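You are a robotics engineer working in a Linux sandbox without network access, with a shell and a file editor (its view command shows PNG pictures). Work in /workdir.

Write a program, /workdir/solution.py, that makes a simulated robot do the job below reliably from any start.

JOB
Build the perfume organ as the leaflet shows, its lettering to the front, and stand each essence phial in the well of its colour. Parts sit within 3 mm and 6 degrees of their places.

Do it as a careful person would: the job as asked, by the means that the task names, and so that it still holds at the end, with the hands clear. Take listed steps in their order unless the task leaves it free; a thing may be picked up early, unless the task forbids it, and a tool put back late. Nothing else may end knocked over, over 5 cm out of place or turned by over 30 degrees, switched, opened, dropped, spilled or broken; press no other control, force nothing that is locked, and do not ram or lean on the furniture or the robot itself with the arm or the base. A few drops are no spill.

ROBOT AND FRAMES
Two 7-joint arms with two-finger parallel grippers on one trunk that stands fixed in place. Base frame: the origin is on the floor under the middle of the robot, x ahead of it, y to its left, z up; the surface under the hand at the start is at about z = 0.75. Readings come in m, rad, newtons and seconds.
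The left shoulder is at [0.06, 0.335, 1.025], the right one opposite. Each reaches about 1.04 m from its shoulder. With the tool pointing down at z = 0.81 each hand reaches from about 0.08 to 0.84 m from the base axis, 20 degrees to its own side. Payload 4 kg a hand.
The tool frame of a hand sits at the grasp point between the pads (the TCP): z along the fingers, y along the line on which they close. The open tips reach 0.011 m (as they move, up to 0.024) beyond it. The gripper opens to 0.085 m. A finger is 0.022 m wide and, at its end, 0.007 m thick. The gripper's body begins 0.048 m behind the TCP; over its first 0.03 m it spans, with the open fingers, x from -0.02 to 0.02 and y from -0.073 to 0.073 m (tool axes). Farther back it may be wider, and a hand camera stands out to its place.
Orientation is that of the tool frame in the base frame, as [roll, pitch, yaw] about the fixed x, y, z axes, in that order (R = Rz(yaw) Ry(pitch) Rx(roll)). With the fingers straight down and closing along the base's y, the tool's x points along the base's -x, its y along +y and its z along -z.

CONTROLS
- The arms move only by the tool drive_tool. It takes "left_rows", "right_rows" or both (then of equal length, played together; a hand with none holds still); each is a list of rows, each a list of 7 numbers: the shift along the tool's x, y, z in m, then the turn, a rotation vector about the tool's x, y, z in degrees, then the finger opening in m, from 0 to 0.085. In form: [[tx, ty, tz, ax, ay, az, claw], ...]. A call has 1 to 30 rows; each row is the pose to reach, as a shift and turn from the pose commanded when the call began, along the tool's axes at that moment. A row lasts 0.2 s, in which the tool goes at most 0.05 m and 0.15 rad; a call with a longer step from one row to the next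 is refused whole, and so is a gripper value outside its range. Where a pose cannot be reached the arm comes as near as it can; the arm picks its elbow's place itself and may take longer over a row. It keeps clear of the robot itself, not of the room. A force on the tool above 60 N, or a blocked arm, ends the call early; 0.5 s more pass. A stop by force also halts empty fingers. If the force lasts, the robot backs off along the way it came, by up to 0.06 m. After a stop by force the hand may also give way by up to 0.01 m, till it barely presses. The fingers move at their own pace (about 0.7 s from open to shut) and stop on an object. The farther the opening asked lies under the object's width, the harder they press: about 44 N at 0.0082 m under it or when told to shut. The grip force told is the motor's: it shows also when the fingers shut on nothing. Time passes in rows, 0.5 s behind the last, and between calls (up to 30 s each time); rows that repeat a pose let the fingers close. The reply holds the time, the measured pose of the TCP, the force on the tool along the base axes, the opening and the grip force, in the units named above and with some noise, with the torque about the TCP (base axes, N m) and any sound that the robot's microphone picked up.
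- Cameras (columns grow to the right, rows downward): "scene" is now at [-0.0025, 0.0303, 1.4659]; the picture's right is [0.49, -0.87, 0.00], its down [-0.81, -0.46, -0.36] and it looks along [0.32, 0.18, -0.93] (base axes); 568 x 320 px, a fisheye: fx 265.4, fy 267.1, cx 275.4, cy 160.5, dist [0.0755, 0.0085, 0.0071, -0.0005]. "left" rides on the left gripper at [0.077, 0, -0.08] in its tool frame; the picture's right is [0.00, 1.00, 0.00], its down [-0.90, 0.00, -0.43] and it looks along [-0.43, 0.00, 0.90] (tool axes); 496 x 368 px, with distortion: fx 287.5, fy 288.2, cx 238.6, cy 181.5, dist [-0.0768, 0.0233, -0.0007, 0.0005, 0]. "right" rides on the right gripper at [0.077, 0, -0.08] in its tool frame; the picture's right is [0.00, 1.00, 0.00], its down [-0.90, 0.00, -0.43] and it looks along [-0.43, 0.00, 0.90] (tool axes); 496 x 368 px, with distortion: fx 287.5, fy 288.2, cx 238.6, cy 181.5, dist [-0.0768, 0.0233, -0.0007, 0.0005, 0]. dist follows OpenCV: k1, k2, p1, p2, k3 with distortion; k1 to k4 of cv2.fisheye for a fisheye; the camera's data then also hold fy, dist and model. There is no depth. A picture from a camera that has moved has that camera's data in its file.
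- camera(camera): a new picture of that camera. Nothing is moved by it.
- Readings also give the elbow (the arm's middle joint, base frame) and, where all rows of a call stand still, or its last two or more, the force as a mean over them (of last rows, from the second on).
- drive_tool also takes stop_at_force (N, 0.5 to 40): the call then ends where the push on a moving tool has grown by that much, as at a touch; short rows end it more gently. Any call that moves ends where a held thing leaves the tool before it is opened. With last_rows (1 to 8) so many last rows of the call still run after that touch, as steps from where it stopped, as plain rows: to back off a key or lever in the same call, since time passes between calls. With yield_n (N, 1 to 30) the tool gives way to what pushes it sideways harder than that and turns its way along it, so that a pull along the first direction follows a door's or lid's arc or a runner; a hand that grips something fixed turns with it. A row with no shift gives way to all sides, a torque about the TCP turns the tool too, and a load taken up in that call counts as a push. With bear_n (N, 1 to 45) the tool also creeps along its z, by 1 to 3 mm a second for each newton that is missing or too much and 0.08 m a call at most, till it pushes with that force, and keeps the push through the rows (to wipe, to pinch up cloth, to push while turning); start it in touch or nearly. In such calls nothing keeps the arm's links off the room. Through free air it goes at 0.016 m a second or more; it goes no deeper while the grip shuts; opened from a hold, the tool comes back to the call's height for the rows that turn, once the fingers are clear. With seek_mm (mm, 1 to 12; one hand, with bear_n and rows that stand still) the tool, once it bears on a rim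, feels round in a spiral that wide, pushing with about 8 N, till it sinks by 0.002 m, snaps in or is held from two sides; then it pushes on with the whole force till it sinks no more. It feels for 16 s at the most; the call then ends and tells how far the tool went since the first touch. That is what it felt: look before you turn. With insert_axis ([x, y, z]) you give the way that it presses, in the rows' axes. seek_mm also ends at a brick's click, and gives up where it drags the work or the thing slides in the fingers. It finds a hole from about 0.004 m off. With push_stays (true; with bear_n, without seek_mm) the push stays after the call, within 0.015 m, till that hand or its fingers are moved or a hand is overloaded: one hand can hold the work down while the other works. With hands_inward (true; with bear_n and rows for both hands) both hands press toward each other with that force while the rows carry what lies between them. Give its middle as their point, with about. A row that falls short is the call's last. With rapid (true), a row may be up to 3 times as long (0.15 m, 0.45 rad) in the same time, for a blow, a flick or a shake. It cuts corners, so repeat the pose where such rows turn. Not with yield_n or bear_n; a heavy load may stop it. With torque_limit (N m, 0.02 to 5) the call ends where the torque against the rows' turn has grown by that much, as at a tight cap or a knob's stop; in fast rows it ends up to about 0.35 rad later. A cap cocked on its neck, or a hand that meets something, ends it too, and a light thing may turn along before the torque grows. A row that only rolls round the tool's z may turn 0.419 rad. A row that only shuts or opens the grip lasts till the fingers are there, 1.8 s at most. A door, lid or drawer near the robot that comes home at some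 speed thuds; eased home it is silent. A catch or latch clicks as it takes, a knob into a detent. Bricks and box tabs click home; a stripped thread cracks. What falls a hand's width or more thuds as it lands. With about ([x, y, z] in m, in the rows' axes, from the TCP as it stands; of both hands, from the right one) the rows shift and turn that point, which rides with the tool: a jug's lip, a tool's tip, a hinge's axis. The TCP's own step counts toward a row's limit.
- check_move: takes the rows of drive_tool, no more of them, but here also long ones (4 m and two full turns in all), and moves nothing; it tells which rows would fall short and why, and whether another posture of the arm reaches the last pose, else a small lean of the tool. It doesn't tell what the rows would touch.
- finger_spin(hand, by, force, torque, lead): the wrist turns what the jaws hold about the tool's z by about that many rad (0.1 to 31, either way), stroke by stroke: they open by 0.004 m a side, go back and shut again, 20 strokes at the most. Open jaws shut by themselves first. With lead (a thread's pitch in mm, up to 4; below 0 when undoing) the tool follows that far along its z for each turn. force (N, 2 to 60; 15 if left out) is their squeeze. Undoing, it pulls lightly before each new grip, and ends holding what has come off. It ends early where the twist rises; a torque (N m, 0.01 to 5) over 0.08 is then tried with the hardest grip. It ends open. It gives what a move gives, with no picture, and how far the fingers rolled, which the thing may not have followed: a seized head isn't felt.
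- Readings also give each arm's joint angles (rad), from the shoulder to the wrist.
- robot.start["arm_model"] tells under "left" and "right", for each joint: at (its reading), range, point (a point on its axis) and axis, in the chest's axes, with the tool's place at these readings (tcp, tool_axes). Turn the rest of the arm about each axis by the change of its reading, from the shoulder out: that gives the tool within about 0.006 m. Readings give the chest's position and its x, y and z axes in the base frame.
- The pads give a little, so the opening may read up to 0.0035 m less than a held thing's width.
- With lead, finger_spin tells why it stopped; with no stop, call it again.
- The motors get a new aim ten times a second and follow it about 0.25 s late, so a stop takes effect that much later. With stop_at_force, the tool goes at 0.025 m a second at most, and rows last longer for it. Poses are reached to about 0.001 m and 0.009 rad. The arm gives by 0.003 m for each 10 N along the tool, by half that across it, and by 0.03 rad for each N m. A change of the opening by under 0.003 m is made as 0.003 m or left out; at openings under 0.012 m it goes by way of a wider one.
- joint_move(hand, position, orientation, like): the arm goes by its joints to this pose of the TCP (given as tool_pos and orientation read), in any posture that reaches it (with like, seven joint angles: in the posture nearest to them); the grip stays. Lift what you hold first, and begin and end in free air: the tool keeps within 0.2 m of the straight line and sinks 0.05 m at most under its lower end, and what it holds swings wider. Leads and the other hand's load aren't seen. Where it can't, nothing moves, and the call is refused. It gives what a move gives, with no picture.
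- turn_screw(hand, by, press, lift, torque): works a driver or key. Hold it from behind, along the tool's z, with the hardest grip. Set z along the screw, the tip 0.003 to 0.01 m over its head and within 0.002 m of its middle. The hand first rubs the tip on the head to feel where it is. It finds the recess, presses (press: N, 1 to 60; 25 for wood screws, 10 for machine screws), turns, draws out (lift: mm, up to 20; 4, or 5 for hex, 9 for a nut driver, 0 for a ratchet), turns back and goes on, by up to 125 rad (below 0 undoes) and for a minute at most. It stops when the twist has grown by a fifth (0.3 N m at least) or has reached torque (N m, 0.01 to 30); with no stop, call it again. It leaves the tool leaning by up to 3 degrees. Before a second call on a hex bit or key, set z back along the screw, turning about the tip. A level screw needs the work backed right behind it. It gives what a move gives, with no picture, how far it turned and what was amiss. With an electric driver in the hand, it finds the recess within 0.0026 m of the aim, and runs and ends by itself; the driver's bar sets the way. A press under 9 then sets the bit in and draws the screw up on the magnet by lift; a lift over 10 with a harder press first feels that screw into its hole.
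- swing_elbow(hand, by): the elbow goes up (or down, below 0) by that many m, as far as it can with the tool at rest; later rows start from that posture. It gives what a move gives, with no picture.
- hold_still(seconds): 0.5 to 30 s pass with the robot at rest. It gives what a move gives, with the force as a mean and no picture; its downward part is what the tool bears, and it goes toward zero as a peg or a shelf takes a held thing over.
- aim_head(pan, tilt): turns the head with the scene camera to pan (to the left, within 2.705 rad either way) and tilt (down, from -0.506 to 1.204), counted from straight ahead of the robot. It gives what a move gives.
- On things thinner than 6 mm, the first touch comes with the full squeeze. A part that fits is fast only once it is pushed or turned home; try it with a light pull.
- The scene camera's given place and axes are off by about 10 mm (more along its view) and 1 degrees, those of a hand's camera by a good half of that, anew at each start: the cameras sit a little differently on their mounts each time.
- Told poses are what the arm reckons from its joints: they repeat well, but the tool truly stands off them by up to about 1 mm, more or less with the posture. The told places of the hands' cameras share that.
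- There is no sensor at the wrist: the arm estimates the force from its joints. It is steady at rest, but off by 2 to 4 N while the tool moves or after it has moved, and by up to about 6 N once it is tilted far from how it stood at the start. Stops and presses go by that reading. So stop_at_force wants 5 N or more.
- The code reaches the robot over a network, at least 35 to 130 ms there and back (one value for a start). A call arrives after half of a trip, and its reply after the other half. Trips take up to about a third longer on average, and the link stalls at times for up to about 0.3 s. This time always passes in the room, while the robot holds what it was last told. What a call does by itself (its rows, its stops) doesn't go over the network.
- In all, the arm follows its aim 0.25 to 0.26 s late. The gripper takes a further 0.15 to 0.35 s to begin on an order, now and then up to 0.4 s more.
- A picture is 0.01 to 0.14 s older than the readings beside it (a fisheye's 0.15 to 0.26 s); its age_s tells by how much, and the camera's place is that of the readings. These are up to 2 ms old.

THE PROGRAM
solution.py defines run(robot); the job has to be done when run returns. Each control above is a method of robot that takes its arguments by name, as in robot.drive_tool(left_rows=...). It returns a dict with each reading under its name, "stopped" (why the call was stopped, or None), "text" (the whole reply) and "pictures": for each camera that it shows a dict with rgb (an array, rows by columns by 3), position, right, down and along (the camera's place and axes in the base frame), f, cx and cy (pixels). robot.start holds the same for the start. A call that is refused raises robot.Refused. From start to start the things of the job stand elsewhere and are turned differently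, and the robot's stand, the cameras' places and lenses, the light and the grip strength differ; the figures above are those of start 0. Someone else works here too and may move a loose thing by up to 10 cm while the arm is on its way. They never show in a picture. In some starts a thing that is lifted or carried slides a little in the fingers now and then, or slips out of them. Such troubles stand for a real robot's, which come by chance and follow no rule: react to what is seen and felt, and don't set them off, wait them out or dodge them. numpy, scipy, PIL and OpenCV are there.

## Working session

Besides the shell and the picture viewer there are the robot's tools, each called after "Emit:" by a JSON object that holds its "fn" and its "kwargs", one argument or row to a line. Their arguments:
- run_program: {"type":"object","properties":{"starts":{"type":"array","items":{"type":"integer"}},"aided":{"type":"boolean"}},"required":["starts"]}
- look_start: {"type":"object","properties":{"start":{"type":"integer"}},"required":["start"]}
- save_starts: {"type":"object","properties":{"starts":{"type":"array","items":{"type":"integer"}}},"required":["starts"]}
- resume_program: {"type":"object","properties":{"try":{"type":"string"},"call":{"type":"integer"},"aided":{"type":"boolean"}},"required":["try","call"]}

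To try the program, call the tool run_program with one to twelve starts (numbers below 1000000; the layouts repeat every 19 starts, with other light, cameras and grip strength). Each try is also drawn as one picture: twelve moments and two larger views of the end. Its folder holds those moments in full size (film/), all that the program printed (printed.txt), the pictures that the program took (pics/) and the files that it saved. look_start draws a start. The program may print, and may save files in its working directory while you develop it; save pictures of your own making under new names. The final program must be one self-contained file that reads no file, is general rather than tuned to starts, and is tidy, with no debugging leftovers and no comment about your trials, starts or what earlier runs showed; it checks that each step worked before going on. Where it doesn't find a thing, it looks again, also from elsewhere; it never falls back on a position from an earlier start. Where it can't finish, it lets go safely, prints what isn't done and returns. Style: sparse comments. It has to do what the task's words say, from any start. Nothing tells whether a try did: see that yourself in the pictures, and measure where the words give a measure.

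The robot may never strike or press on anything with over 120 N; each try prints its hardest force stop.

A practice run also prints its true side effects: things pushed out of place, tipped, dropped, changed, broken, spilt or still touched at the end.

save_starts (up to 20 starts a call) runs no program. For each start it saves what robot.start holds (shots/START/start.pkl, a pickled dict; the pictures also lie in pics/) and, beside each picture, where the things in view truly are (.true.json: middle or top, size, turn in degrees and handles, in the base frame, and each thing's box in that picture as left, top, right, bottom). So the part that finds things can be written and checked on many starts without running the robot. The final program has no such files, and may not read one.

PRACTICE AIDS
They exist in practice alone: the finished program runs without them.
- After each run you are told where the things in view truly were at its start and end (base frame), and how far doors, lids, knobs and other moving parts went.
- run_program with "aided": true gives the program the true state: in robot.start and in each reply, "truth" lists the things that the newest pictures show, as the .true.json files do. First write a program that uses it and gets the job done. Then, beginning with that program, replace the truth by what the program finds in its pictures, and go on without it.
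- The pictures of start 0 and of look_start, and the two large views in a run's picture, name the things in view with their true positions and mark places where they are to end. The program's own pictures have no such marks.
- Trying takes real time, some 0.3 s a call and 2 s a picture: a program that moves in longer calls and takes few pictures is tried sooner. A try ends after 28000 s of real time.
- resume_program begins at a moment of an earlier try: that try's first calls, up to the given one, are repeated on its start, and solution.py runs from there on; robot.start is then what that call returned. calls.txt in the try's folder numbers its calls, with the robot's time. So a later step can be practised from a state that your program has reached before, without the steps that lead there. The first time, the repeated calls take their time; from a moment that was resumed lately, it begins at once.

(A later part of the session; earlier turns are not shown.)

```bash
cd /workdir; cat src/e_scene.py src/f_joints.py
```

```text
# ---------------------------------------------------------------- what stands where

BASE, CHEEK, TIER, CREST = base_shape(), cheek_shape(), tier_shape(), crest_shape()
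PHIAL, POT, LEAFLET = phial_shape(), pot_shape(), leaflet_shape()
SHAPES = (BASE, LEAFLET, CHEEK, TIER, CREST, PHIAL, POT)
STANDING = (0.004, 0.004, 0.001, 0.004, 0.004, 0.03)
FLAT = (0.004, 0.004, 0.003, 0.0005, 0.0005, 0.03)
MAT = 0.009                     # how far the mat under the base stands above the table
LEDGES = 0.0185 + 0.016 * np.arange(7)      # about these heights the organ has faces that things can land on


class Part(Thing):
    """A thing of the job: the hues of its marks, its seat on another part, and what must be in place before it."""

    def __init__(self, name, shape, hues=(), on=None, seat=(0, 0, 0), needs=()):
        super().__init__(shape, None, name)
        self.last = None        # its pose before it went missing
        self.lead = None        # while it is missing: a point where something like it was glimpsed
        self.dropped = False
        self.snag = 0.0         # the height at which the finger tips have met something beside it
        self.hues, self.on, self.seat, self.needs = np.reshape(hues, (-1, 3)), on, pose(np.array(seat) * MM), needs

    @property
    def home(self):
        return self.on.T @ self.seat

    @property
    def ready(self):
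        return self.on is not None and self.on.T is not None and all(part.placed for part in self.needs)

    @property
    def placed(self):
        if self.on is None or self.T is None or self.on.T is None:
            return False
        D = inverse(self.home) @ self.T
        return norm(D[:3, 3]) < 3 * MM and lean_of(D) < 4.5 and (abs(yaw_of(D)) < 4.5 or not self.shape.period)

    def mismatch(self, hues):
        """How far these hues are from the part's own; about 1 is usual."""
        costs = np.minimum((((hues - self.hues) / (0.13, 0.15, 0.3)) ** 2).mean(1), 12)
        return np.nanmean(costs) if np.isfinite(costs).any() else 3.0 * len(costs)


def askew(shape, T):
    """Poses near T, with one end or side raised."""
    size = np.ptp(shape.corners, axis=0)
    turns = [turn(axis, sign * min(np.degrees(0.01 / length), 8)) for axis, length in ((X, size[1]), (Y, size[0]))
             for sign in (-1, 1)]
    return [T, shifted(T, 0.01 * Z)] + [shifted(T @ pose(R=R), up * Z) for R in turns for up in (0, 0.005)]


def settle(shape, T, views, others):
    """The fit near T, on the mat or beside it; leaning just as T does, unless that fits worse."""
    found = max((fit(shape, shifted(T, Z * up), views, others, LOOSE) for up in (-MAT / 2, MAT / 2)), key=lambda f: f.support)
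    if found.support > 0.42:
        found = fit(shape, found.T, views, others, LOOSE)
    R = turn(Z, yaw_of(found.T[:3, :3] @ T[:3, :3].T)) @ T[:3, :3]
    flat = fit(shape, pose(Thing(shape, found.T).middle - R @ shape.ball[0], R), views, others, FLAT)
    return flat if flat.support > found.support - 0.05 else found


@functools.lru_cache(maxsize=None)
def carcass(parts):
    """The base with these parts in their seats, as one shape; till both cheeks stand, the board's edges count too."""
    s = base_shape()
    for part in parts:
        s.join(part.shape, part.seat[:3, 3])
    if len(parts) < 2:
        for out, half, length in ((Y, 109.85, 130), (-Y, 109.85, 130), (X, 134.7, 105), (-X, 134.7, 105)):
            middle, along = half * out + BOARD * Z, length * np.cross(Z, out)
            s.arris(middle - along, middle + along, 2, out, Z)
    return s


class Scene:
    def __init__(self):
        self.level = 0.759
        self.base, self.leaflet = Part('base', BASE), Part('leaflet', LEAFLET, [DARK_WOOD[0]])
        seats = [(0, CHANNEL_Y + (front + back) / 2, BOARD + top) for front, back, top in STEPS]
        cheeks = [Part(f'{side} cheek', CHEEK, [DARK_WOOD[0]], self.base, (x, CHANNEL_Y, BOARD))
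                  for side, x in (('left', -SPAN), ('right', SPAN))]
        tiers = [Part(name, TIER, [COLOURS[name]] + [COLOURS[well] - shade * Z for shade in (0.6, 0.25) for well in wells],
                      self.base, seat, cheeks)
                 for (name, wells), seat in zip(ROWS.items(), seats)]
        crest = Part('crest', CREST, [PLATE, CREST_BACK], self.base, seats[3], cheeks)
        phials = [Part(f'{well} phial', PHIAL, [COLOURS[well]], tier, (x, 0, WELL_FLOOR), [tier])
                  for tier in tiers[::-1] for x, well in zip(WELLS, ROWS[tier.name])]
        pot = Part('strip pot', POT, [AMBER[0], PAPER], self.base, (0, RING_Y, BOARD))
        self.steps = [cheeks, *([tier] for tier in tiers), [crest], phials, [pot]]
        self.parts = [part for step in self.steps for part in step]
        self.things = [self.base, self.leaflet, *self.parts]

    def known(self, *but):
        return [thing for thing in self.things if thing.T is not None and thing not in but]

    def missing(self, shape=None):
        return [thing for thing in self.things if thing.T is None and shape in (None, thing.shape)]

    def bears(self, part):
        return any(other.placed and part in other.needs for other in self.parts)

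    def put(self, thing, T):
        """Gives a thing a new pose, or None if it is gone; what is seated on it goes along."""
        for part in self.parts:
            if part.on is thing and part.placed:
                self.put(part, None if T is None else T @ inverse(thing.T) @ part.T)
        thing.T, thing.last = T, thing.T

    def body(self, thing):
        """The shape by which a thing is measured, for the base with the frame built on it; and the other things."""
        built = tuple(part for part in self.parts if part.on is thing and part.shape in (CHEEK, TIER) and part.placed)
        return carcass(built) if thing is self.base else thing.shape, self.known(thing, *built)

    def shown(self, thing, view):
        shape, others = self.body(thing)
        return view.sees(apply(thing.T, shape.inner), others).mean() > (0.4 if thing is self.base else 0.6)

    def confirm(self, thing, views, hands=()):
        """The thing's pose by these pictures, or None if they show that it is no longer about where it was."""
        shape, others = self.body(thing)
        others += hands
        found = refit(shape, thing.T, views, others, STANDING, LOOSE, askew(shape, thing.T))
        if lean_of(inverse(thing.T) @ found.T) > 5:
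            found = refit(shape, found.T, views, others, STANDING, LOOSE, askew(shape, found.T))
        if found.count < 10:
            return thing.T
        hues = colours(Thing(thing.shape, found.T), views, others)
        alike = found.support > 0.62 or np.isnan(hues).all() or thing.mismatch(hues) < 6
        dbg('  confirm', thing.name, [v.n for v in views], '%.2f %.2f' % (found.support, found.weakest), found.count, 'hue %.1f' % thing.mismatch(hues), change(thing.T, found.T) * 1000)  # DBG
        keep(views[-1], thing.name, [Thing(thing.shape, found.T)], others)  # DBG
        return found.T if alike and found.support > 0.8 * thing.shape.least and found.weakest > 0.22 else None

    def track(self, views):
        """The base's pose; where it is not made out, something lies on it, unless it shows plainly nearby."""
        (shape, others), last = self.body(self.base), self.base.T
        T = self.confirm(self.base, views)
        if T is not None:
            return level(T)
        hits = Scanner(shape, views, around(last, 0.12)).scan(pose(self.level * Z), yaw_of(last) + np.arange(-30, 31, 2))
        fits = sorted((fit(shape, T, views, others, FLAT) for _, T in hits[:3]), key=merit)
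        return level(fits[-1].T) if fits and fits[-1].support > 0.6 else last

    def review(self, views, region=TABLE):
        """Brings all that these pictures show well up to date."""
        for thing in sorted(self.things, key=lambda thing: thing.shape is not CHEEK):
            buried = thing.shape is CHEEK and self.bears(thing)
            if thing.T is not None and thing is not self.leaflet and not buried:
                if sum(self.shown(thing, view) for view in views) > 1:
                    self.put(thing, self.track(views) if thing is self.base else self.confirm(thing, views))
                    if thing.placed and not thing.shape.period:
                        thing.T = thing.home
        self.search(views, region)

    def search(self, views, region=TABLE):
        """Looks for all missing things: first standing on the table or in a seat, then as they may have fallen."""
        table, ledges, standing = [self.level - MAT / 2], self.level + LEDGES, {}
        for thing in self.things:
            thing.lead = None
        for shape in filter(self.missing, SHAPES):
            standing[shape] = self.in_seats(shape, views) + self.resting(shape, shape.rests[:1], table, views, region)
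            for part, found in self.identify(shape, standing[shape], views).items():
                if found.support > PLAIN or not part.dropped:
                    part.T = found.T
        for shape in filter(self.missing, SHAPES[2:]):
            fits = standing[shape] + self.resting(shape, shape.rests[1:], table, views, region)
            if sum(found.support > PLAIN for found in self.identify(shape, fits, views).values()) < len(self.missing(shape)):
                fits += self.resting(shape, shape.rests, ledges, views, around(self.base.T, 0.15))
            for part, found in self.identify(shape, fits, views).items():
                part.T = polish(shape, found, views, self.known(), LOOSE).T
        # The cheeks are alike: each is named after the channel that it stands in.
        a, b = self.steps[0]
        if a.ready and any(T is not None and norm((T - home)[:3, 3]) < 0.02 for T, home in ((a.T, b.home), (b.T, a.home))):
            a.T, a.last, b.T, b.last = b.T, b.last, a.T, a.last

    def in_seats(self, shape, views):
        known = self.known()
        homes = [part.home for part in self.parts if part.shape is shape and part.ready and not part.placed]
        fits = [refit(shape, home, views, known, STANDING, LOOSE, askew(shape, home)) for home in homes]
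        return [found for found, home in zip(fits, homes) if found.T[2, 3] > home[2, 3] - 6 * MM]

    def resting(self, shape, rests, heights, views, region):
        """Fits of the shape where it may rest in one of these ways, at about one of these heights."""
        known, fits, scanner, wanted = self.known(), [], Scanner(shape, views, region), len(self.missing(shape))
        for rest in rests:
            yaws = range(0, max(shape.period, 1) if rest is shape.rests[0] else 360, 2 if shape.period else 6)
            hits = sorted((hit for z in heights for hit in scanner.scan(shifted(rest, z * Z), yaws)), key=lambda hit: -hit[0])
            free = (T for _, T in hits if not Thing(shape, shifted(T, MAT / 2 * Z)).clashes(known))
            fits += [settle(shape, T, views, known) for T in itertools.islice(free, wanted + min(6, 60 // len(rests)))]
        fits.sort(key=merit, reverse=True)
        if shape.period and sum(found.support > PLAIN for found in fits) < wanted:
            fits[:4] = [polish(shape, found, views, known, LOOSE) for found in fits[:4]]
        return [found for found in fits
                if not Thing(shape, found.T).clashes(known) and bottom(shape, found.T) > self.level - 2.5 * MAT]

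    def potlike(self, found, views):
        """With its strips for a cap, the pot can pass for a dark phial."""
        known = self.known()
        return any(rival.support > found.support + 0.05 and pot.mismatch(colours(Thing(POT, rival.T), views, known)) < 2.5
                   for pot in self.missing(POT) for rival in [fit(POT, found.T, views, known, LOOSE)])

    def identify(self, shape, fits, views):
        """Tells by the colours which fit is which missing part, and which way round."""
        wanted, known, chosen = self.missing(shape), self.known(), {}
        alike = [other for other in known if other.shape is shape]
        for found in sorted(fits, key=lambda found: (found.support > shape.least, merit(found)), reverse=True):
            thing = Thing(shape, found.T)
            if found.support > 0.38 and found.count > 30 and not thing.clashes(alike + list(chosen)):
                if not (shape is PHIAL and self.potlike(found, views)):
                    chosen[thing] = found
        costs, turned = np.zeros((len(wanted), len(chosen))), {}
        for j, (thing, found) in enumerate(chosen.items()):
            others = known + [other for other in chosen if other is not thing and chosen[other].support > shape.least]
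            ways = [T for twin in shape.twins for T in [thing.T @ twin] if abs(lean_of(T) - lean_of(thing.T)) < 60]
            hues = [colours(Thing(shape, T), views, others) for T in ways]
            shown = np.isfinite(hues)[..., 0].sum(1)
            for i, part in enumerate(wanted):
                cost = np.array([part.mismatch(seen) for seen in hues])
                doubt = (cost - 2.5) * shown / max(shown.max(), 1)
                costs[i, j], turned[i, j] = cost[doubt.argmin()], found._replace(T=ways[doubt.argmin()])
                if costs[i, j] < 2.5 and part.lead is None:
                    part.lead = thing.middle
                if found.support < shape.least or shape.period == 180 and np.ptp(doubt) < 0.8:
                    costs[i, j] = np.inf
        pairs = zip(*linear_sum_assignment(np.minimum(costs, 2.5) + 0.1 * np.arange(len(chosen))))
        pairs = list(pairs); [dbg('  found', wanted[i].name, '%.2f hue %.1f lean %.0f' % (turned[i, j].support, costs[i, j], lean_of(turned[i, j].T)), turned[i, j].T[:3, 3] * 1000) for i, j in pairs if costs[i, j] < 2.5]  # DBG
        return {wanted[i]: turned[i, j] for i, j in pairs if costs[i, j] < 2.5}


class Room:
    """The known things, and where the missing ones last stood, as obstacles."""

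    def __init__(self, scene, *but, hands=()):
        ghosts = [Thing(thing.shape, thing.last) for thing in scene.missing() if thing.last is not None and thing not in but]
        self.things = scene.known(*but) + ghosts + list(hands)
        self.cloud = np.vstack([np.zeros((0, 3))] + [apply(thing.T, thing.shape.skin) for thing in self.things])
        unseen = ghosts + [Thing(thing.shape, shifted(thing.shape.rests[0], scene.level * Z)) for thing in scene.missing()]
        self.floor = max([scene.level + STRIPS_TOP * MM] + [apply(thing.T, thing.shape.corners)[:, 2].max() for thing in unseen])

    def gap(self, shape, T):
        return shape.distance(apply(inverse(T), self.cloud))

    def screened(self, points, T):
        """The share of the points that something hides from the camera of a hand at pose T."""
        eye = apply(T, MOUNT[:3, 3])
        near = [thing for thing in self.things if norm(thing.middle - eye) < thing.shape.ball[1] + 0.2]
        return np.any([np.zeros(len(points))] + [hidden(thing, points, eye, 2 * MM) for thing in near], 0).mean()

    def leeway(self, shape, T):
        """The gap, also to whatever may have come to stand on the table unseen."""
        return min(apply(T, shape.corners)[:, 2].min() - self.floor, self.gap(shape, T))

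# ---------------------------------------------------------------- the arms

DOWN = np.diag([-1.0, 1.0, -1.0])
OPEN = 0.085
SHOULDERS = 0.67                # how far apart they are
SWIVEL = 18                     # by how many degrees an easy posture has the elbow leaning outward
EASY = 140                      # the left hand's heading in the middle of its wrist's range
HOVER = 0.07                    # how far above a grip the hand stops to look


def aimed(heading, tilt=0.0):
    """Tool axes for a hand whose camera faces this heading; tilt tips the fingers that way."""
    return turn(Z, heading) @ turn(Y, -tilt) @ DOWN


def watching(point, distance, R):
    """The tool pose with axes R whose camera has the point in the middle of its picture."""
    return pose(point - R @ apply(MOUNT, distance * Z), R)


def between(A, B, lap=0, step=0.04, angle=0.12):
    """Poses from A to B, going lap further times round the vertical."""
    D = B[:3, :3] @ A[:3, :3].T
    twist = np.degrees(np.arctan2(D[1, 0] - D[0, 1], D[0, 0] + D[1, 1])) + 360 * lap
    swing = rotvec(A[:3, :3].T @ turn(Z, -twist) @ B[:3, :3])
    way = B[:3, 3] - A[:3, 3]
    count = max(1, int(np.ceil(max(norm(way) / step, (abs(np.radians(twist)) + norm(swing)) / angle))))
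    return [pose(A[:3, 3] + s * way, turn(Z, s * twist) @ A[:3, :3] @ Rotation.from_rotvec(s * swing).as_matrix())
            for s in np.arange(1, count + 1) / count]


class Joints:
    """The arm's chain, to foresee which ways of the tool it can follow."""

    def __init__(self, model, chest, sign):
        self.sign = sign
        self.zero, self.range = np.array(model['at']), np.array(model['range'])
        self.points = apply(chest, model['point'])
        self.axes = unit(np.array(model['axis']) @ chest[:3, :3].T)
        self.tool = chest @ pose(model['tcp'], Rotation.from_matrix(np.transpose(model['tool_axes'])).as_matrix())

    def chain(self, q):
        turns = Rotation.from_rotvec(self.axes * (q - self.zero)[:, None]).as_matrix()
        T, axes, points = np.eye(4), [], []
        for R, axis, point in zip(turns, self.axes, self.points):
            axes.append(T[:3, :3] @ axis)
            points.append(apply(T, point))
            T = T @ pose(point - R @ point, R)
        return T @ self.tool, np.array(axes), np.array(points)

    def forward(self, q):
        T, axes, points = self.chain(q)
        return T, np.vstack([np.cross(axes, T[:3, 3] - points).T, axes.T])

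    def swivel(self, q):
        """By how many degrees the elbow leans outward from its highest place."""
        _, shoulder, _, elbow, _, wrist, _ = self.chain(q)[2]
        side = unit(np.cross(Z, wrist - shoulder))
        up = unit(np.cross(wrist - shoulder, side))
        return np.degrees(np.arctan2(self.sign * side @ (elbow - shoulder), up @ (elbow - shoulder)))

    def wrist(self, T):
        """Where the wrist is from the shoulder, with the tool at pose T."""
        return T[:3, 3] - 0.3 * T[:3, 2] - self.points[1]

    def ascent(self, T, z):
        """Poses that lead from T to height z: straight up as far as the arm reaches, then in toward the shoulder."""
        wrist, rise = self.wrist(T), max(z - T[2, 3], 0)
        out = norm(wrist[:2])
        lift = np.clip(np.sqrt(max(0.728 ** 2 - out ** 2, 0)) - wrist[2], 0, rise)
        inward = out - np.sqrt(max(0.675 ** 2 - (wrist[2] + rise) ** 2, 0.1))
        return [shifted(T, lift * Z)] + [shifted(T, np.r_[-inward / out * wrist[:2], rise])] * int(inward > 0)

    def posture(self, T):
        """Joint angles for pose T with the elbow leaning a little outward, or None."""
        x, y, _ = self.wrist(T)
        q = np.array([-self.sign * np.arctan2(y, x) - 0.35, 0.6, -0.5, 1.4, 0.3, 1.4, 0.0])
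        start = self.forward(q)[0]
        for target in between(start, T, step=0.08, angle=0.3) + [T] * 5:
            F, J = self.forward(q)
            lean = self.swivel(q)
            slope = [(self.swivel(q + 1e-4 * e) - lean) / 1e-4 for e in np.eye(7)[:4]] + [0] * 3
            error = np.r_[change(F, target), np.clip(SWIVEL - lean, -10, 10)]
            J = np.vstack([J, slope])
            q = q + J.T @ np.linalg.solve(J @ J.T + 1e-4 * np.eye(7), error)
        q = np.radians(wrap(np.degrees(q)))
        return q if norm(error[:6]) < 0.002 and self.room(q) > 0.06 else None

    def room(self, q):
        return min((q - self.range[:, 0]).min(), (self.range[:, 1] - q).min())

    def follow(self, q, poses, margin):
        """The last joint angles on this way, or None unless the joints keep this margin to their ends."""
        for target in poses:
            for _ in range(3):
                T, J = self.forward(q)
                error = change(T, target)
                q = q + J.T @ np.linalg.solve(J @ J.T + 1e-4 * np.eye(6), error)
            if norm(error[:3]) > 0.002 or self.room(q) < margin:
                return None
        return q

    def legs(self, q, corners):
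        """The legs of a way through the corner poses that the joints can follow, or None."""
        legs, margin = [], 0.06 if self.room(q) > 0.06 else self.room(q) - 0.1
        for A, B in zip(corners, corners[1:]):
            for lap in (0, 1, -1) if norm(rotvec(inverse(A) @ B)) > 0.1 else (0,):
                leg = between(A, B, lap)
                end = self.follow(q, leg, margin)
                if end is not None:
                    break
            else:
                return None
            legs, q = legs + [leg], end
        return legs

    def perch(self, T, z):
        """A pose near T at height z, with the tool upright, in which the joints have room to all sides."""
        x, y = np.clip(T[:2, 3] * [1, self.sign], (0.38, 0.05), (0.48, 0.45))
        return pose([x, y * self.sign, z], aimed(yaw_of(T) + 180))

    def detours(self, A, B):
        """Lists of poses to pass between A and B, for ever more awkward turns of the tool."""
        half = between(A, B, step=norm(B[:3, 3] - A[:3, 3]) / 1.5 + MM, angle=10)[0]
        inner = shifted(half, X * (0.42 - half[0, 3] + 0.3 * half[0, 2]))
        hub = pose(self.perch(half, half[2, 3])[:3, 3], aimed(EASY * self.sign))
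        return [], [inner], [hub], [self.perch(A, A[2, 3]), hub, self.perch(B, B[2, 3])]


def route(room, bodies, joints, q, start, end):
    """The lowest clear way up, across and down for the hand and its load, which may sag (shapes, poses on the tool)."""
    def clear(T):
        return all(room.leeway(shape, T @ at) > margin for (shape, at), margin in zip(bodies, (0.018, 0.035)))

    for detour in range(4):
        for top in np.arange(min(start[2, 3], end[2, 3], 1.2), 1.21, 0.02):
            up, down = joints.ascent(start, top), joints.ascent(end, top)
            corners = [*up, *joints.detours(up[-1], down[-1])[detour], *down[::-1]]
            if all(map(clear, corners)):
                legs = joints.legs(q, [start, *corners, end])
                if legs is None or any(room.gap(bodies[0][0], T) < 0 for T in legs[-1]):
                    break
                if all(clear(T) for leg in legs[1:-1] for T in leg):
                    route.detour = detour  # DBG
                    return [T for leg in legs for T in leg]
    return None
```

```bash
cd /workdir; cat src/g_arm.py src/h_grips.py src/i_moves.py
```

```text
SHORT = 'it cannot get there'


class Trouble(Exception):
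    """A step did not go as planned; point, if given, is where to look anew."""

    def __init__(self, what, point=None):
        super().__init__(what)
        self.point = point


class Arm:
    def __init__(self, robot, side):
        self.robot, self.side, self.sign = robot, side, 1 if side == 'left' else -1
        start = robot.start
        chest = pose(start['chest position'], np.transpose(start['chest axes']))
        self.joints = Joints(start['arm_model'][side], chest, self.sign)
        self.eye = Eye()
        self.slant = np.zeros(6)        # how the camera's told pose differs from the tool's readings
        self.note(start)
        self.aim, self.doubt, self.claw = self.told, 0.3, OPEN     # the pose last commanded, as far as known
        self.looks = []         # for each picture: the tool's readings and the camera's told pose
        self.held, self.grip = None, None
        self.hold, self.origin = None, None     # the held part's pose in the tool's frame, and where it can go back to

    def note(self, reply):
        def read(name):
            return np.array(reply[f'{self.side}_{name}'])
        self.told = pose(read('tool_pos'), Rotation.from_euler('xyz', read('orientation')).as_matrix())
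        self.T = moved(self.told, self.slant)
        self.q, self.force, self.width = read('joint angles'), read('contact_force'), float(read('width'))

    def correct(self, by):
        """Takes into account that the tool stands off its readings by this much."""
        self.eye.bias = self.eye.bias + by
        self.slant[:3] += by

    def play(self, poses, claw=None, **options):
        """Drives through the poses; returns why the arm stopped early, if it did."""
        self.claw = self.claw if claw is None else float(np.clip(claw, 0, OPEN))
        for first in range(0, len(poses), 24):
            part = [moved(T, -self.slant) for T in poses[first:first + 24]]
            rows = [[*d[:3], *np.degrees(d[3:]), self.claw] for d in (offset(self.aim, T) for T in part)]
            try:
                reply = self.robot.drive_tool(**{f'{self.side}_rows': np.array(rows).tolist()}, **options)
            except self.robot.Refused as refusal:
                raise Trouble(f'a move of the {self.side} arm was refused: {refusal}') from None
            self.note(reply)
            miss = offset(part[-1], self.told)
            if reply['stopped'] or 'bear_n' in options or norm(miss[:3]) > 0.012 or norm(miss[3:]) > 0.06:
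                self.aim, self.doubt = self.told, 3.0
                self.check_hold('left the tool' in str(reply['stopped']))
                return reply['stopped'] or SHORT
            self.doubt += 3.0 * (norm(miss[:3]) > 0.003)
            share = self.doubt / (self.doubt + 1) * (norm(self.force) < 6)
            self.aim, self.doubt = nudged(part[-1], share * miss), (1 - share) * self.doubt + 0.003
            self.check_hold()
        return None

    def check_hold(self, gone=False):
        if self.held:
            self.held.T = self.T @ self.hold
        if self.held and (gone or self.width < self.grip.width - 0.0045):
            part, self.held = self.held, None
            part.T, part.last, part.dropped = None, None, True
            self.fingers(self.grip.opening)
            raise Trouble(f'the {part.name} slipped out of the fingers', self.T[:3, 3])

    def drive(self, poses, retreat=False):
        """Drives through the poses; with retreat, it goes back the way it came if that fails."""
        way = [self.goal, self.goal, *poses]
        stopped = self.play(poses)
        if stopped and retreat:
            last = np.argmin([norm(change(self.T, T) * [1, 1, 1, 0.3, 0.3, 0.3]) for T in way[1:]])
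            self.play(between(self.goal, way[last], step=0.012) + way[last::-1])
        if stopped:
            raise Trouble(f'the {self.side} arm stopped: {stopped}')

    def strain(self, T):
        """How awkward the tool pose is for this arm."""
        wrist = self.joints.wrist(T)
        stretch, heading = norm(wrist), wrap(yaw_of(T) + 180 - EASY * self.sign)
        beside = norm(wrist[:2] + [0, self.sign * SHOULDERS])        # from the other shoulder
        if stretch > 0.722 or norm(wrist[:2]) < 0.14 or beside < 0.12 or T[2, 2] > -0.4:
            return np.inf
        return (np.interp(stretch, (0.62, 0.69, 0.722), (0, 1.4, 4.5)) + np.interp(beside, (0.12, 0.17), (1.5, 0))
                + (heading / 170) ** 4 + (T[2, 2] + 1) * 3)

    def reaches(self, T, room=0.0):
        q = self.joints.posture(T) if self.strain(T) < np.inf else None
        return q is not None and self.joints.room(q) > room

    @property
    def hand(self):
        return Thing(hand_shape(max(self.claw, self.width)), self.T)

    @property
    def goal(self):
        return moved(self.aim, self.slant)

    def line(self, T, step=0.012):
        self.drive(between(self.goal, T, step=step))

    def sink(self, T, step=0.003, force=7, up=Z):
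        """Goes down to T, or to a touch; any shift aside is made at once."""
        drop = (self.goal - T)[:3, 3] @ up
        above = shifted(T, max(drop - 0.0015, 0) * up)
        return self.play(between(self.goal, above, step=0.003) + between(above, T, step=step), stop_at_force=force)

    def rise(self, by):
        self.line(shifted(self.goal, by * Z))

    def fingers(self, claw):
        self.play([self.goal], claw)

    def unwind(self, T):
        """Goes to T by the joints, into an easy posture; for free air only."""
        q = self.joints.posture(T)
        if q is None:
            return
        T = moved(T, -self.slant)
        try:
            self.note(self.robot.joint_move(hand=self.side, position=T[:3, 3].tolist(), like=q.tolist(),
                                            orientation=Rotation.from_matrix(T[:3, :3]).as_euler('xyz').tolist()))
        except self.robot.Refused:
            return
        self.aim, self.doubt = self.told, 1.0
        self.check_hold()

    def look(self, exact=False):
        """exact: after a move straight up or down, which leaves the arm on its commanded pose."""
        view = View(self.robot.camera(camera=self.side)['pictures'][self.side], self.eye, self.width)
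        self.looks.append((self.told, view.told))
        seen(self, view)  # DBG
        self.slant += change(self.T, view.tool) / min(len(self.looks), 5)
        self.T = view.tool
        if exact:
            self.aim, self.doubt = moved(self.T, -self.slant), 0.0
        return view

    def find_mount(self):
        """Tells a camera that is mounted off its usual place from the small, steady error of the tool's readings."""
        slopes = np.vstack([np.c_[np.eye(3), tool[:3, :3].T] for tool, _ in self.looks])
        gaps = np.ravel([offset(tool, camera @ inverse(MOUNT))[:3] for tool, camera in self.looks])
        shift, error = np.linalg.solve(slopes.T @ slopes + np.diag([0, 0, 0, 0.1, 0.1, 0.1]), slopes.T @ gaps).reshape(2, 3)
        if norm(shift) > 1.6 * MM:
            self.eye.mount, self.slant[:3] = shifted(MOUNT, shift), error


# ---------------------------------------------------------------- grips

# T: the tool in the part's frame; sunk: the fingers go into the part's own wells
Grip = collections.namedtuple('Grip', 'T width opening cost sunk', defaults=[False])
PAD = 0.008                     # from a finger's tip to the middle of its pad
SLIGHT = (0, 15, -15, 30, -30, 42)


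def grips(rest, point, width, headings, tilts=SLIGHT, cost=0.0):
    """Roomy and narrow grips with the pads at this point (mm) of a part that rests so, or just clear of the table."""
    found, width = [], width * MM
    for heading, tilt in itertools.product(headings, tilts):
        R, pads = aimed(heading, tilt), apply(rest, np.array(point) * MM)
        pads[2] = max(pads[2], 2.5 * MM + 0.011 * abs(R[2, 0]) + PAD * abs(R[2, 2]))
        T = inverse(rest) @ pose(pads - (tip_reach(width) - PAD) * R[:, 2], R)
        found += [Grip(T, width, width + play, cost + extra + (tilt / 25) ** 2 + 0.3 * (tilt < 0))
                  for play, extra in ((0.014, 0), (0.007, 1.5))]
    return found


def overturned(shape, sideways, upside_down):
    """Grips on a long part that has rolled over, off its middle to leave room for the other hand; each as (y, z, width)."""
    (y, z, width), found = sideways, []
    for x in (-76, -50, 50, 76):
        for side, twin in zip((1, -1), shape.twins):
            found += grips(shape.rests[1] @ twin, (x, side * y, z), width, [0, 180], (0, 20, -20), abs(x) / 100)
        found += grips(shape.rests[2], (x, *upside_down[:2]), upside_down[2], [0, 180], (0, 30, 42, 55), abs(x) / 100)
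    return found


UPRIGHT = np.eye(4)
GRIPS = {
    CHEEK: grips(UPRIGHT, (0, 28, 70), 10, [90], (12, 20, 30, 40, 50)) + grips(UPRIGHT, (0, 0, 38), 10, [90], cost=1.5)
    + grips(UPRIGHT, (0, 71, 142), 10, [90, -90], cost=4)
    + [grip for rest in CHEEK.rests[1:] for z in (118, 145) for grip in grips(rest, (0, 72, z), 18, [0, 180], (0, -20))],
    TIER: [grip for z in (0, 13, 16) for grip in grips(UPRIGHT, (0, 0, z), 44, [0, 180], cost=z / 12)]
    + [grip._replace(opening=0.043, sunk=True) for grip in grips(UPRIGHT, (0, 0, 15), 24, [90, -90], [0], 5.5)[::2]]
    + overturned(TIER, (10, TIER_TOP / 2, TIER_TOP), (0, 4, 44)),
    CREST: grips(UPRIGHT, (-32, 0, 30), 12, [0]) + grips(UPRIGHT, (32, 0, 30), 12, [180])
    + overturned(CREST, (0, CREST_TOP / 2, CREST_TOP), (0, 5, 18)),
    # With the fingers tipped back, the camera looks straight down on a phial and makes out little of it.
    PHIAL: grips(UPRIGHT, (0, 0, 51), 20, [0], (0, 15, 30, 42, 55)) + grips(UPRIGHT, (0, 0, 51), 20, [0], (-15, -30), 1.5)
    + grips(PHIAL.rests[1], (0, 0, 50), 20, [90], (-35, -45, -55)) + grips(PHIAL.rests[1], (0, 0, 20), 25, [90, -90])
    + grips(PHIAL.rests[1], (0, 0, PHIAL_TOP / 2), PHIAL_TOP, [0, 180], cost=2),
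    POT: grips(UPRIGHT, (0, 0, 21), 24, [0], (0, 15, -15)) + grips(UPRIGHT, (0, 0, 23.5), 24, [0], (30, -30, 42, 55))
    + grips(POT.rests[1], (0, 0, 23.5), 24, [90], (-35, -45)) + grips(POT.rests[1], (0, 0, 16), 24, [90, -90]),
}
SPINS = [pose(R=turn(Z, angle)) for angle in range(0, 360, 30)]

# pick, place: poses of the part, which for a round one include how it is spun
Plan = collections.namedtuple('Plan', 'arm grip pick place cost')


def backed(T, by):
    return shifted(T, -by * T[:3, 2])


def rising(T):
    """The steepest way up along the pads of a hand at pose T."""
    return unit(Z - T[2, 1] * T[:3, 1])


def apart(first, second):
    """Whether two hands can take up and leave these grips on one part."""
    def hand(grip, back):
        return Thing(hand_shape(grip.opening), backed(grip.T, back))

    return all(hand(first, a).distance(apply(other.T, other.shape.skin)) > 0.012
               for a, b in ((0, 0), (0, 0.035), (0.035, 0)) for other in [hand(second, b)])


class Planner:
    """Chooses the arms and the grips that take a part from where it is to another pose with most room."""

    def __init__(self, scene, arms, part, shunned=()):
        self.arms, self.part, self.room, self.shunned = arms, part, Room(scene, part), shunned
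        self.grips = sorted(GRIPS[part.shape], key=lambda grip: grip.cost)

    def crowding(self, at, grip):
        """How tight it is for the open hand to come down on the part at this pose."""
        T, hand, shape = at @ grip.T, hand_shape(grip.opening), self.part.shape
        shut = hand_shape(grip.width)
        if min(apply(T, shut.corners)[:, 2].min() - bottom(shape, at), self.room.gap(shut, T)) < 1.5 * MM:
            return np.inf
        least = FAR
        for up in np.outer((0, 0.012, 0.035, HOVER), rising(T)):
            own = FAR if grip.sunk else hand.distance(apply(inverse(shifted(T, up)) @ at, shape.skin))
            least = min(least, self.room.gap(hand, shifted(T, up)), 2 * own)
            if least < 1.5 * MM:
                return np.inf
        raised = shifted(at, 0.016 * Z)
        return 0.008 / least + 12 * self.room.screened(apply(raised, shape.inner), raised @ grip.T)

    def best(self, arm, at, grip):
        """The cost and the spin of the part that are best for this grip."""
        spins = [at @ spin for spin in SPINS] if self.part.shape.period == 0 else [at]
        best = np.inf, None
        penalty = 3 * sum(plan.arm is arm and np.allclose(plan.grip.T[:3, :3], grip.T[:3, :3]) for plan in self.shunned)
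        for strain, T in sorted(((arm.strain(shifted(T @ grip.T, HOVER * Z)), T) for T in spins), key=lambda pair: pair[0]):
            if strain < best[0] and abs((T @ grip.T)[2, 1]) < (0.7 if self.part.shape.period else 0.25):
                snagged = not grip.sunk and bottom(hand_shape(grip.opening), T @ grip.T) < self.part.snag
                cost = strain + penalty + 6 * snagged + self.crowding(T, grip)
                if cost < best[0] and arm.reaches(T @ grip.T):
                    best = cost, T
        return best

    def passable(self, plan):
        start, end = (shifted(T @ plan.grip.T, 0.04 * Z) for T in (plan.pick, plan.place))
        bodies = [(hand_shape(plan.grip.width), np.eye(4)), (self.part.shape, inverse(plan.grip.T))]
        q = plan.arm.joints.posture(start)
        return q is not None and route(self.room, bodies, plan.arm.joints, q, start, end) is not None

    def direct(self, end):
        """One plan that does it, as a list; empty if there is none."""
        found, least = [], np.inf
        for grip, arm in itertools.product(self.grips, self.arms):
            if grip.cost + 1.5 < least:
                first, pick = self.best(arm, self.part.T, grip)
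                second, place = self.best(arm, end, grip) if pick is not None else (np.inf, None)
                plan = Plan(arm, grip, pick, place, grip.cost + first + second)
                if plan.cost < least and self.passable(plan):
                    found, least = [plan], plan.cost
        return found

    def handed(self, end):
        """Two plans that pass the part from hand to hand in the air; empty if there are none."""
        def options(at):
            return [Plan(arm, grip, T, T, grip.cost + cost) for grip, arm in itertools.product(self.grips, self.arms)
                    for cost, T in [self.best(arm, at, grip)] if T is not None]

        pairs = [(a, b) for a, b in itertools.product(options(self.part.T), options(end))
                 if a.arm is not b.arm and -0.35 < a.grip.T[:3, 2] @ b.grip.T[:3, 2] < 0.6]
        for giving, taking in sorted(pairs, key=lambda pair: pair[0].cost + pair[1].cost)[:200]:
            for T in itertools.islice(self.meetings(giving, taking), 3 * apart(giving.grip, taking.grip)):
                plans = [giving._replace(place=T), taking._replace(pick=T)]
                if all(map(self.passable, plans)):
                    return plans
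        return []

    def meetings(self, giving, taking):
        """Poses of the part, low and in free air, at which both hands slant down to it from their own sides."""
        a, b, shape = giving.grip.T[:3, 2], taking.grip.T[:3, 2], self.part.shape
        across, up = -giving.arm.sign * unit(a - b), -unit(a + b)
        for z, x, y, yaw in itertools.product(np.arange(0.92, 1.13, 0.04), (0.42, 0.34, 0.5), (0, -0.12, 0.12), (0, 25, -25)):
            R = turn(Z, yaw) @ np.array([np.cross(across, up), across, up])
            T = pose([x, y, z] - R @ shape.ball[0], R)
            tools = [(plan, backed(T @ plan.grip.T, back)) for plan in (giving, taking) for back in (0, HOVER)]
            if (self.room.leeway(shape, T) > 0.03
                    and all(self.room.leeway(hand_shape(plan.grip.opening), tool) > 0.03 for plan, tool in tools)
                    and all(plan.arm.reaches(tool, 0.25) for plan, tool in tools)):
                yield T

# ---------------------------------------------------------------- getting about and looking

SURVEY = [(0.36, -0.36), (0.52, -0.40), (0.60, -0.24), (0.40, -0.16), (0.34, 0.0), (0.54, 0.0)]
MIDDLE = 0.1                    # the y about which the left arm mirrors the survey
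WOOD_SPOTS = np.array([(x, y, BOARD) for x in range(-90, 91, 10) for y in range(-60, 101, 10)]) * MM


class Workshop:
    def __init__(self, robot):
        self.robot, self.scene = robot, Scene()
        self.arms = [Arm(robot, 'right'), Arm(robot, 'left')]

    def other(self, arm):
        return self.arms[arm is self.arms[0]]

    def route(self, arm, end):
        room = Room(self.scene, arm.held, hands=[self.other(arm).hand])
        bodies = [(arm.hand.shape, np.eye(4))] + [(part.shape, arm.hold) for part in [arm.held] if part]
        return route(room, bodies, arm.joints, arm.q, arm.goal, end)

    def travel(self, arm, end):
        """Takes the hand to this pose; returns whether there was a way."""
        if not self.other(arm).held or arm.held:
            self.park(self.other(arm))
        return self.reach(arm, end)

    def reach(self, arm, end):
        way = self.route(arm, end)
        if way is None or abs(arm.joints.swivel(arm.q) - SWIVEL) > (55 if arm.held else 22):
            self.unwind(arm)
            way = self.route(arm, end)
        if way is not None:
            self.follow(arm, way)
        return way is not None

    def follow(self, arm, way):
        try:
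            arm.drive(way, retreat=True)
        except Trouble as trouble:
            if SHORT in str(trouble):
                self.wriggle(arm, lambda: False)
            raise

    def wriggle(self, arm, free):
        """Out of a tight spot the hand feels its way up, then rights the tool, until it is free."""
        upright = aimed(yaw_of(arm.goal) + 180)
        for up, R in ((0.04, arm.goal[:3, :3]), (0.1, upright), (0, upright)):
            if arm.goal[2, 3] > 1.1 or free():
                return
            dbg(' NOTE escape', arm.side, arm.goal[:3, 3] * 1000)  # DBG
            arm.play(between(arm.goal, pose(arm.goal[:3, 3] + up * Z, R), step=0.005), stop_at_force=10)

    def unwind(self, arm):
        """High above the table, brings the arm into an easy posture."""
        high = arm.joints.perch(arm.goal, 1.13)
        self.wriggle(arm, lambda: self.route(arm, high) is not None)
        way = self.route(arm, high)
        if way is not None:
            self.follow(arm, way)
            dbg(' NOTE unwind', arm.side, arm.held.name) if arm.held else 0  # DBG
            arm.unwind(high)

    def park(self, arm):
        spot = pose([0.42, 0.56 * arm.sign, 1.12], aimed(180))
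        if norm(arm.T[:3, 3] - spot[:3, 3]) > 0.03 and not self.reach(arm, spot):
            raise Trouble(f'the {arm.side} arm finds no way aside')

    def inspect(self, arm, point, distance, headings):
        """Pictures of a point from several sides."""
        views, room = [], Room(self.scene)
        for heading in headings:
            for farther, tilt in itertools.product((0, 0.03, 0.07, 0.12, 0.18), (0, -20, 20, 35)):
                T = watching(point, distance + farther, aimed(heading * arm.sign, tilt))
                if arm.strain(T) < 4 and room.leeway(hand_shape(OPEN), T) > 0.02 and arm.reaches(T):
                    if self.travel(arm, T):
                        views.append(arm.look())
                    break
        return views

    def sweep(self, arm, shift=0.0):
        """Pictures of this arm's side of the table, from straight above."""
        views, R = [], aimed(90 * arm.sign, -25)
        for x, y in SURVEY:
            eye = np.array([x + shift, MIDDLE - y if arm.sign > 0 else y, 1.2])
            if self.travel(arm, pose(eye - R @ MOUNT[:3, 3], R)):
                views.append(arm.look())
        return views

    def acquaint(self, arm):
        """Pictures of this arm's side and of the base, and the base's pose in each; they calibrate its camera."""
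        views, base, height = [], self.scene.base, self.scene.level
        for shift in (0.0, 0.08, -0.08):
            views += self.sweep(arm, shift)
            near = find_base(views, height)
            if near is not None:
                views += self.inspect(arm, near[:3, 3] + 0.02 * Z, 0.4, (20, 110, 190, 260))
                arm.find_mount()
                sightings = {view: inverse(view.T) @ found.T for view in views for found in base_near(view, near, height)}
                base.T = level(near)
                if calibrate(arm.eye, base, sightings) > 4:
                    woods = [view.colour(apply(base.T, WOOD_SPOTS)) for view in sightings]
                    arm.eye.gain = BASE_RGB / np.median([wood for wood in woods if wood is not None], 0)
                    return views, sightings
        raise Trouble('the base is not found')

    def survey(self):
        """Finds everything, and calibrates both hand cameras on the base."""
        scene, base, views, sightings = self.scene, self.scene.base, [], {}
        for arm in self.arms:
            own, sightings[arm] = self.acquaint(arm)
            views += own
        scene.level = base.T[2, 3]
        scene.search(views)
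        places = {}
        for arm in self.arms[::-1]:
            for view in self.inspect(arm, base.T[:3, 3] + 0.02 * Z, 0.21, (260, 190, 110, 20)):
                sightings[arm][view] = inverse(view.T) @ base.T
            calibrate(arm.eye, base, sightings[arm])
            dbg('cal', arm.side, len(sightings[arm]), offset(np.eye(4), arm.eye.fix) * 1000, base.T[:3, 3] * 1000, yaw_of(base.T))  # DBG
            places[arm] = base.T[:3, 3]
        for arm in self.arms:
            gap = places[self.other(arm)] - places[arm]
            if norm(gap) < 4 * MM:
                arm.correct(gap / 2)
                base.T = pose(places[arm] + gap / 2, base.T[:3, :3])
        scene.level = base.T[2, 3]
```

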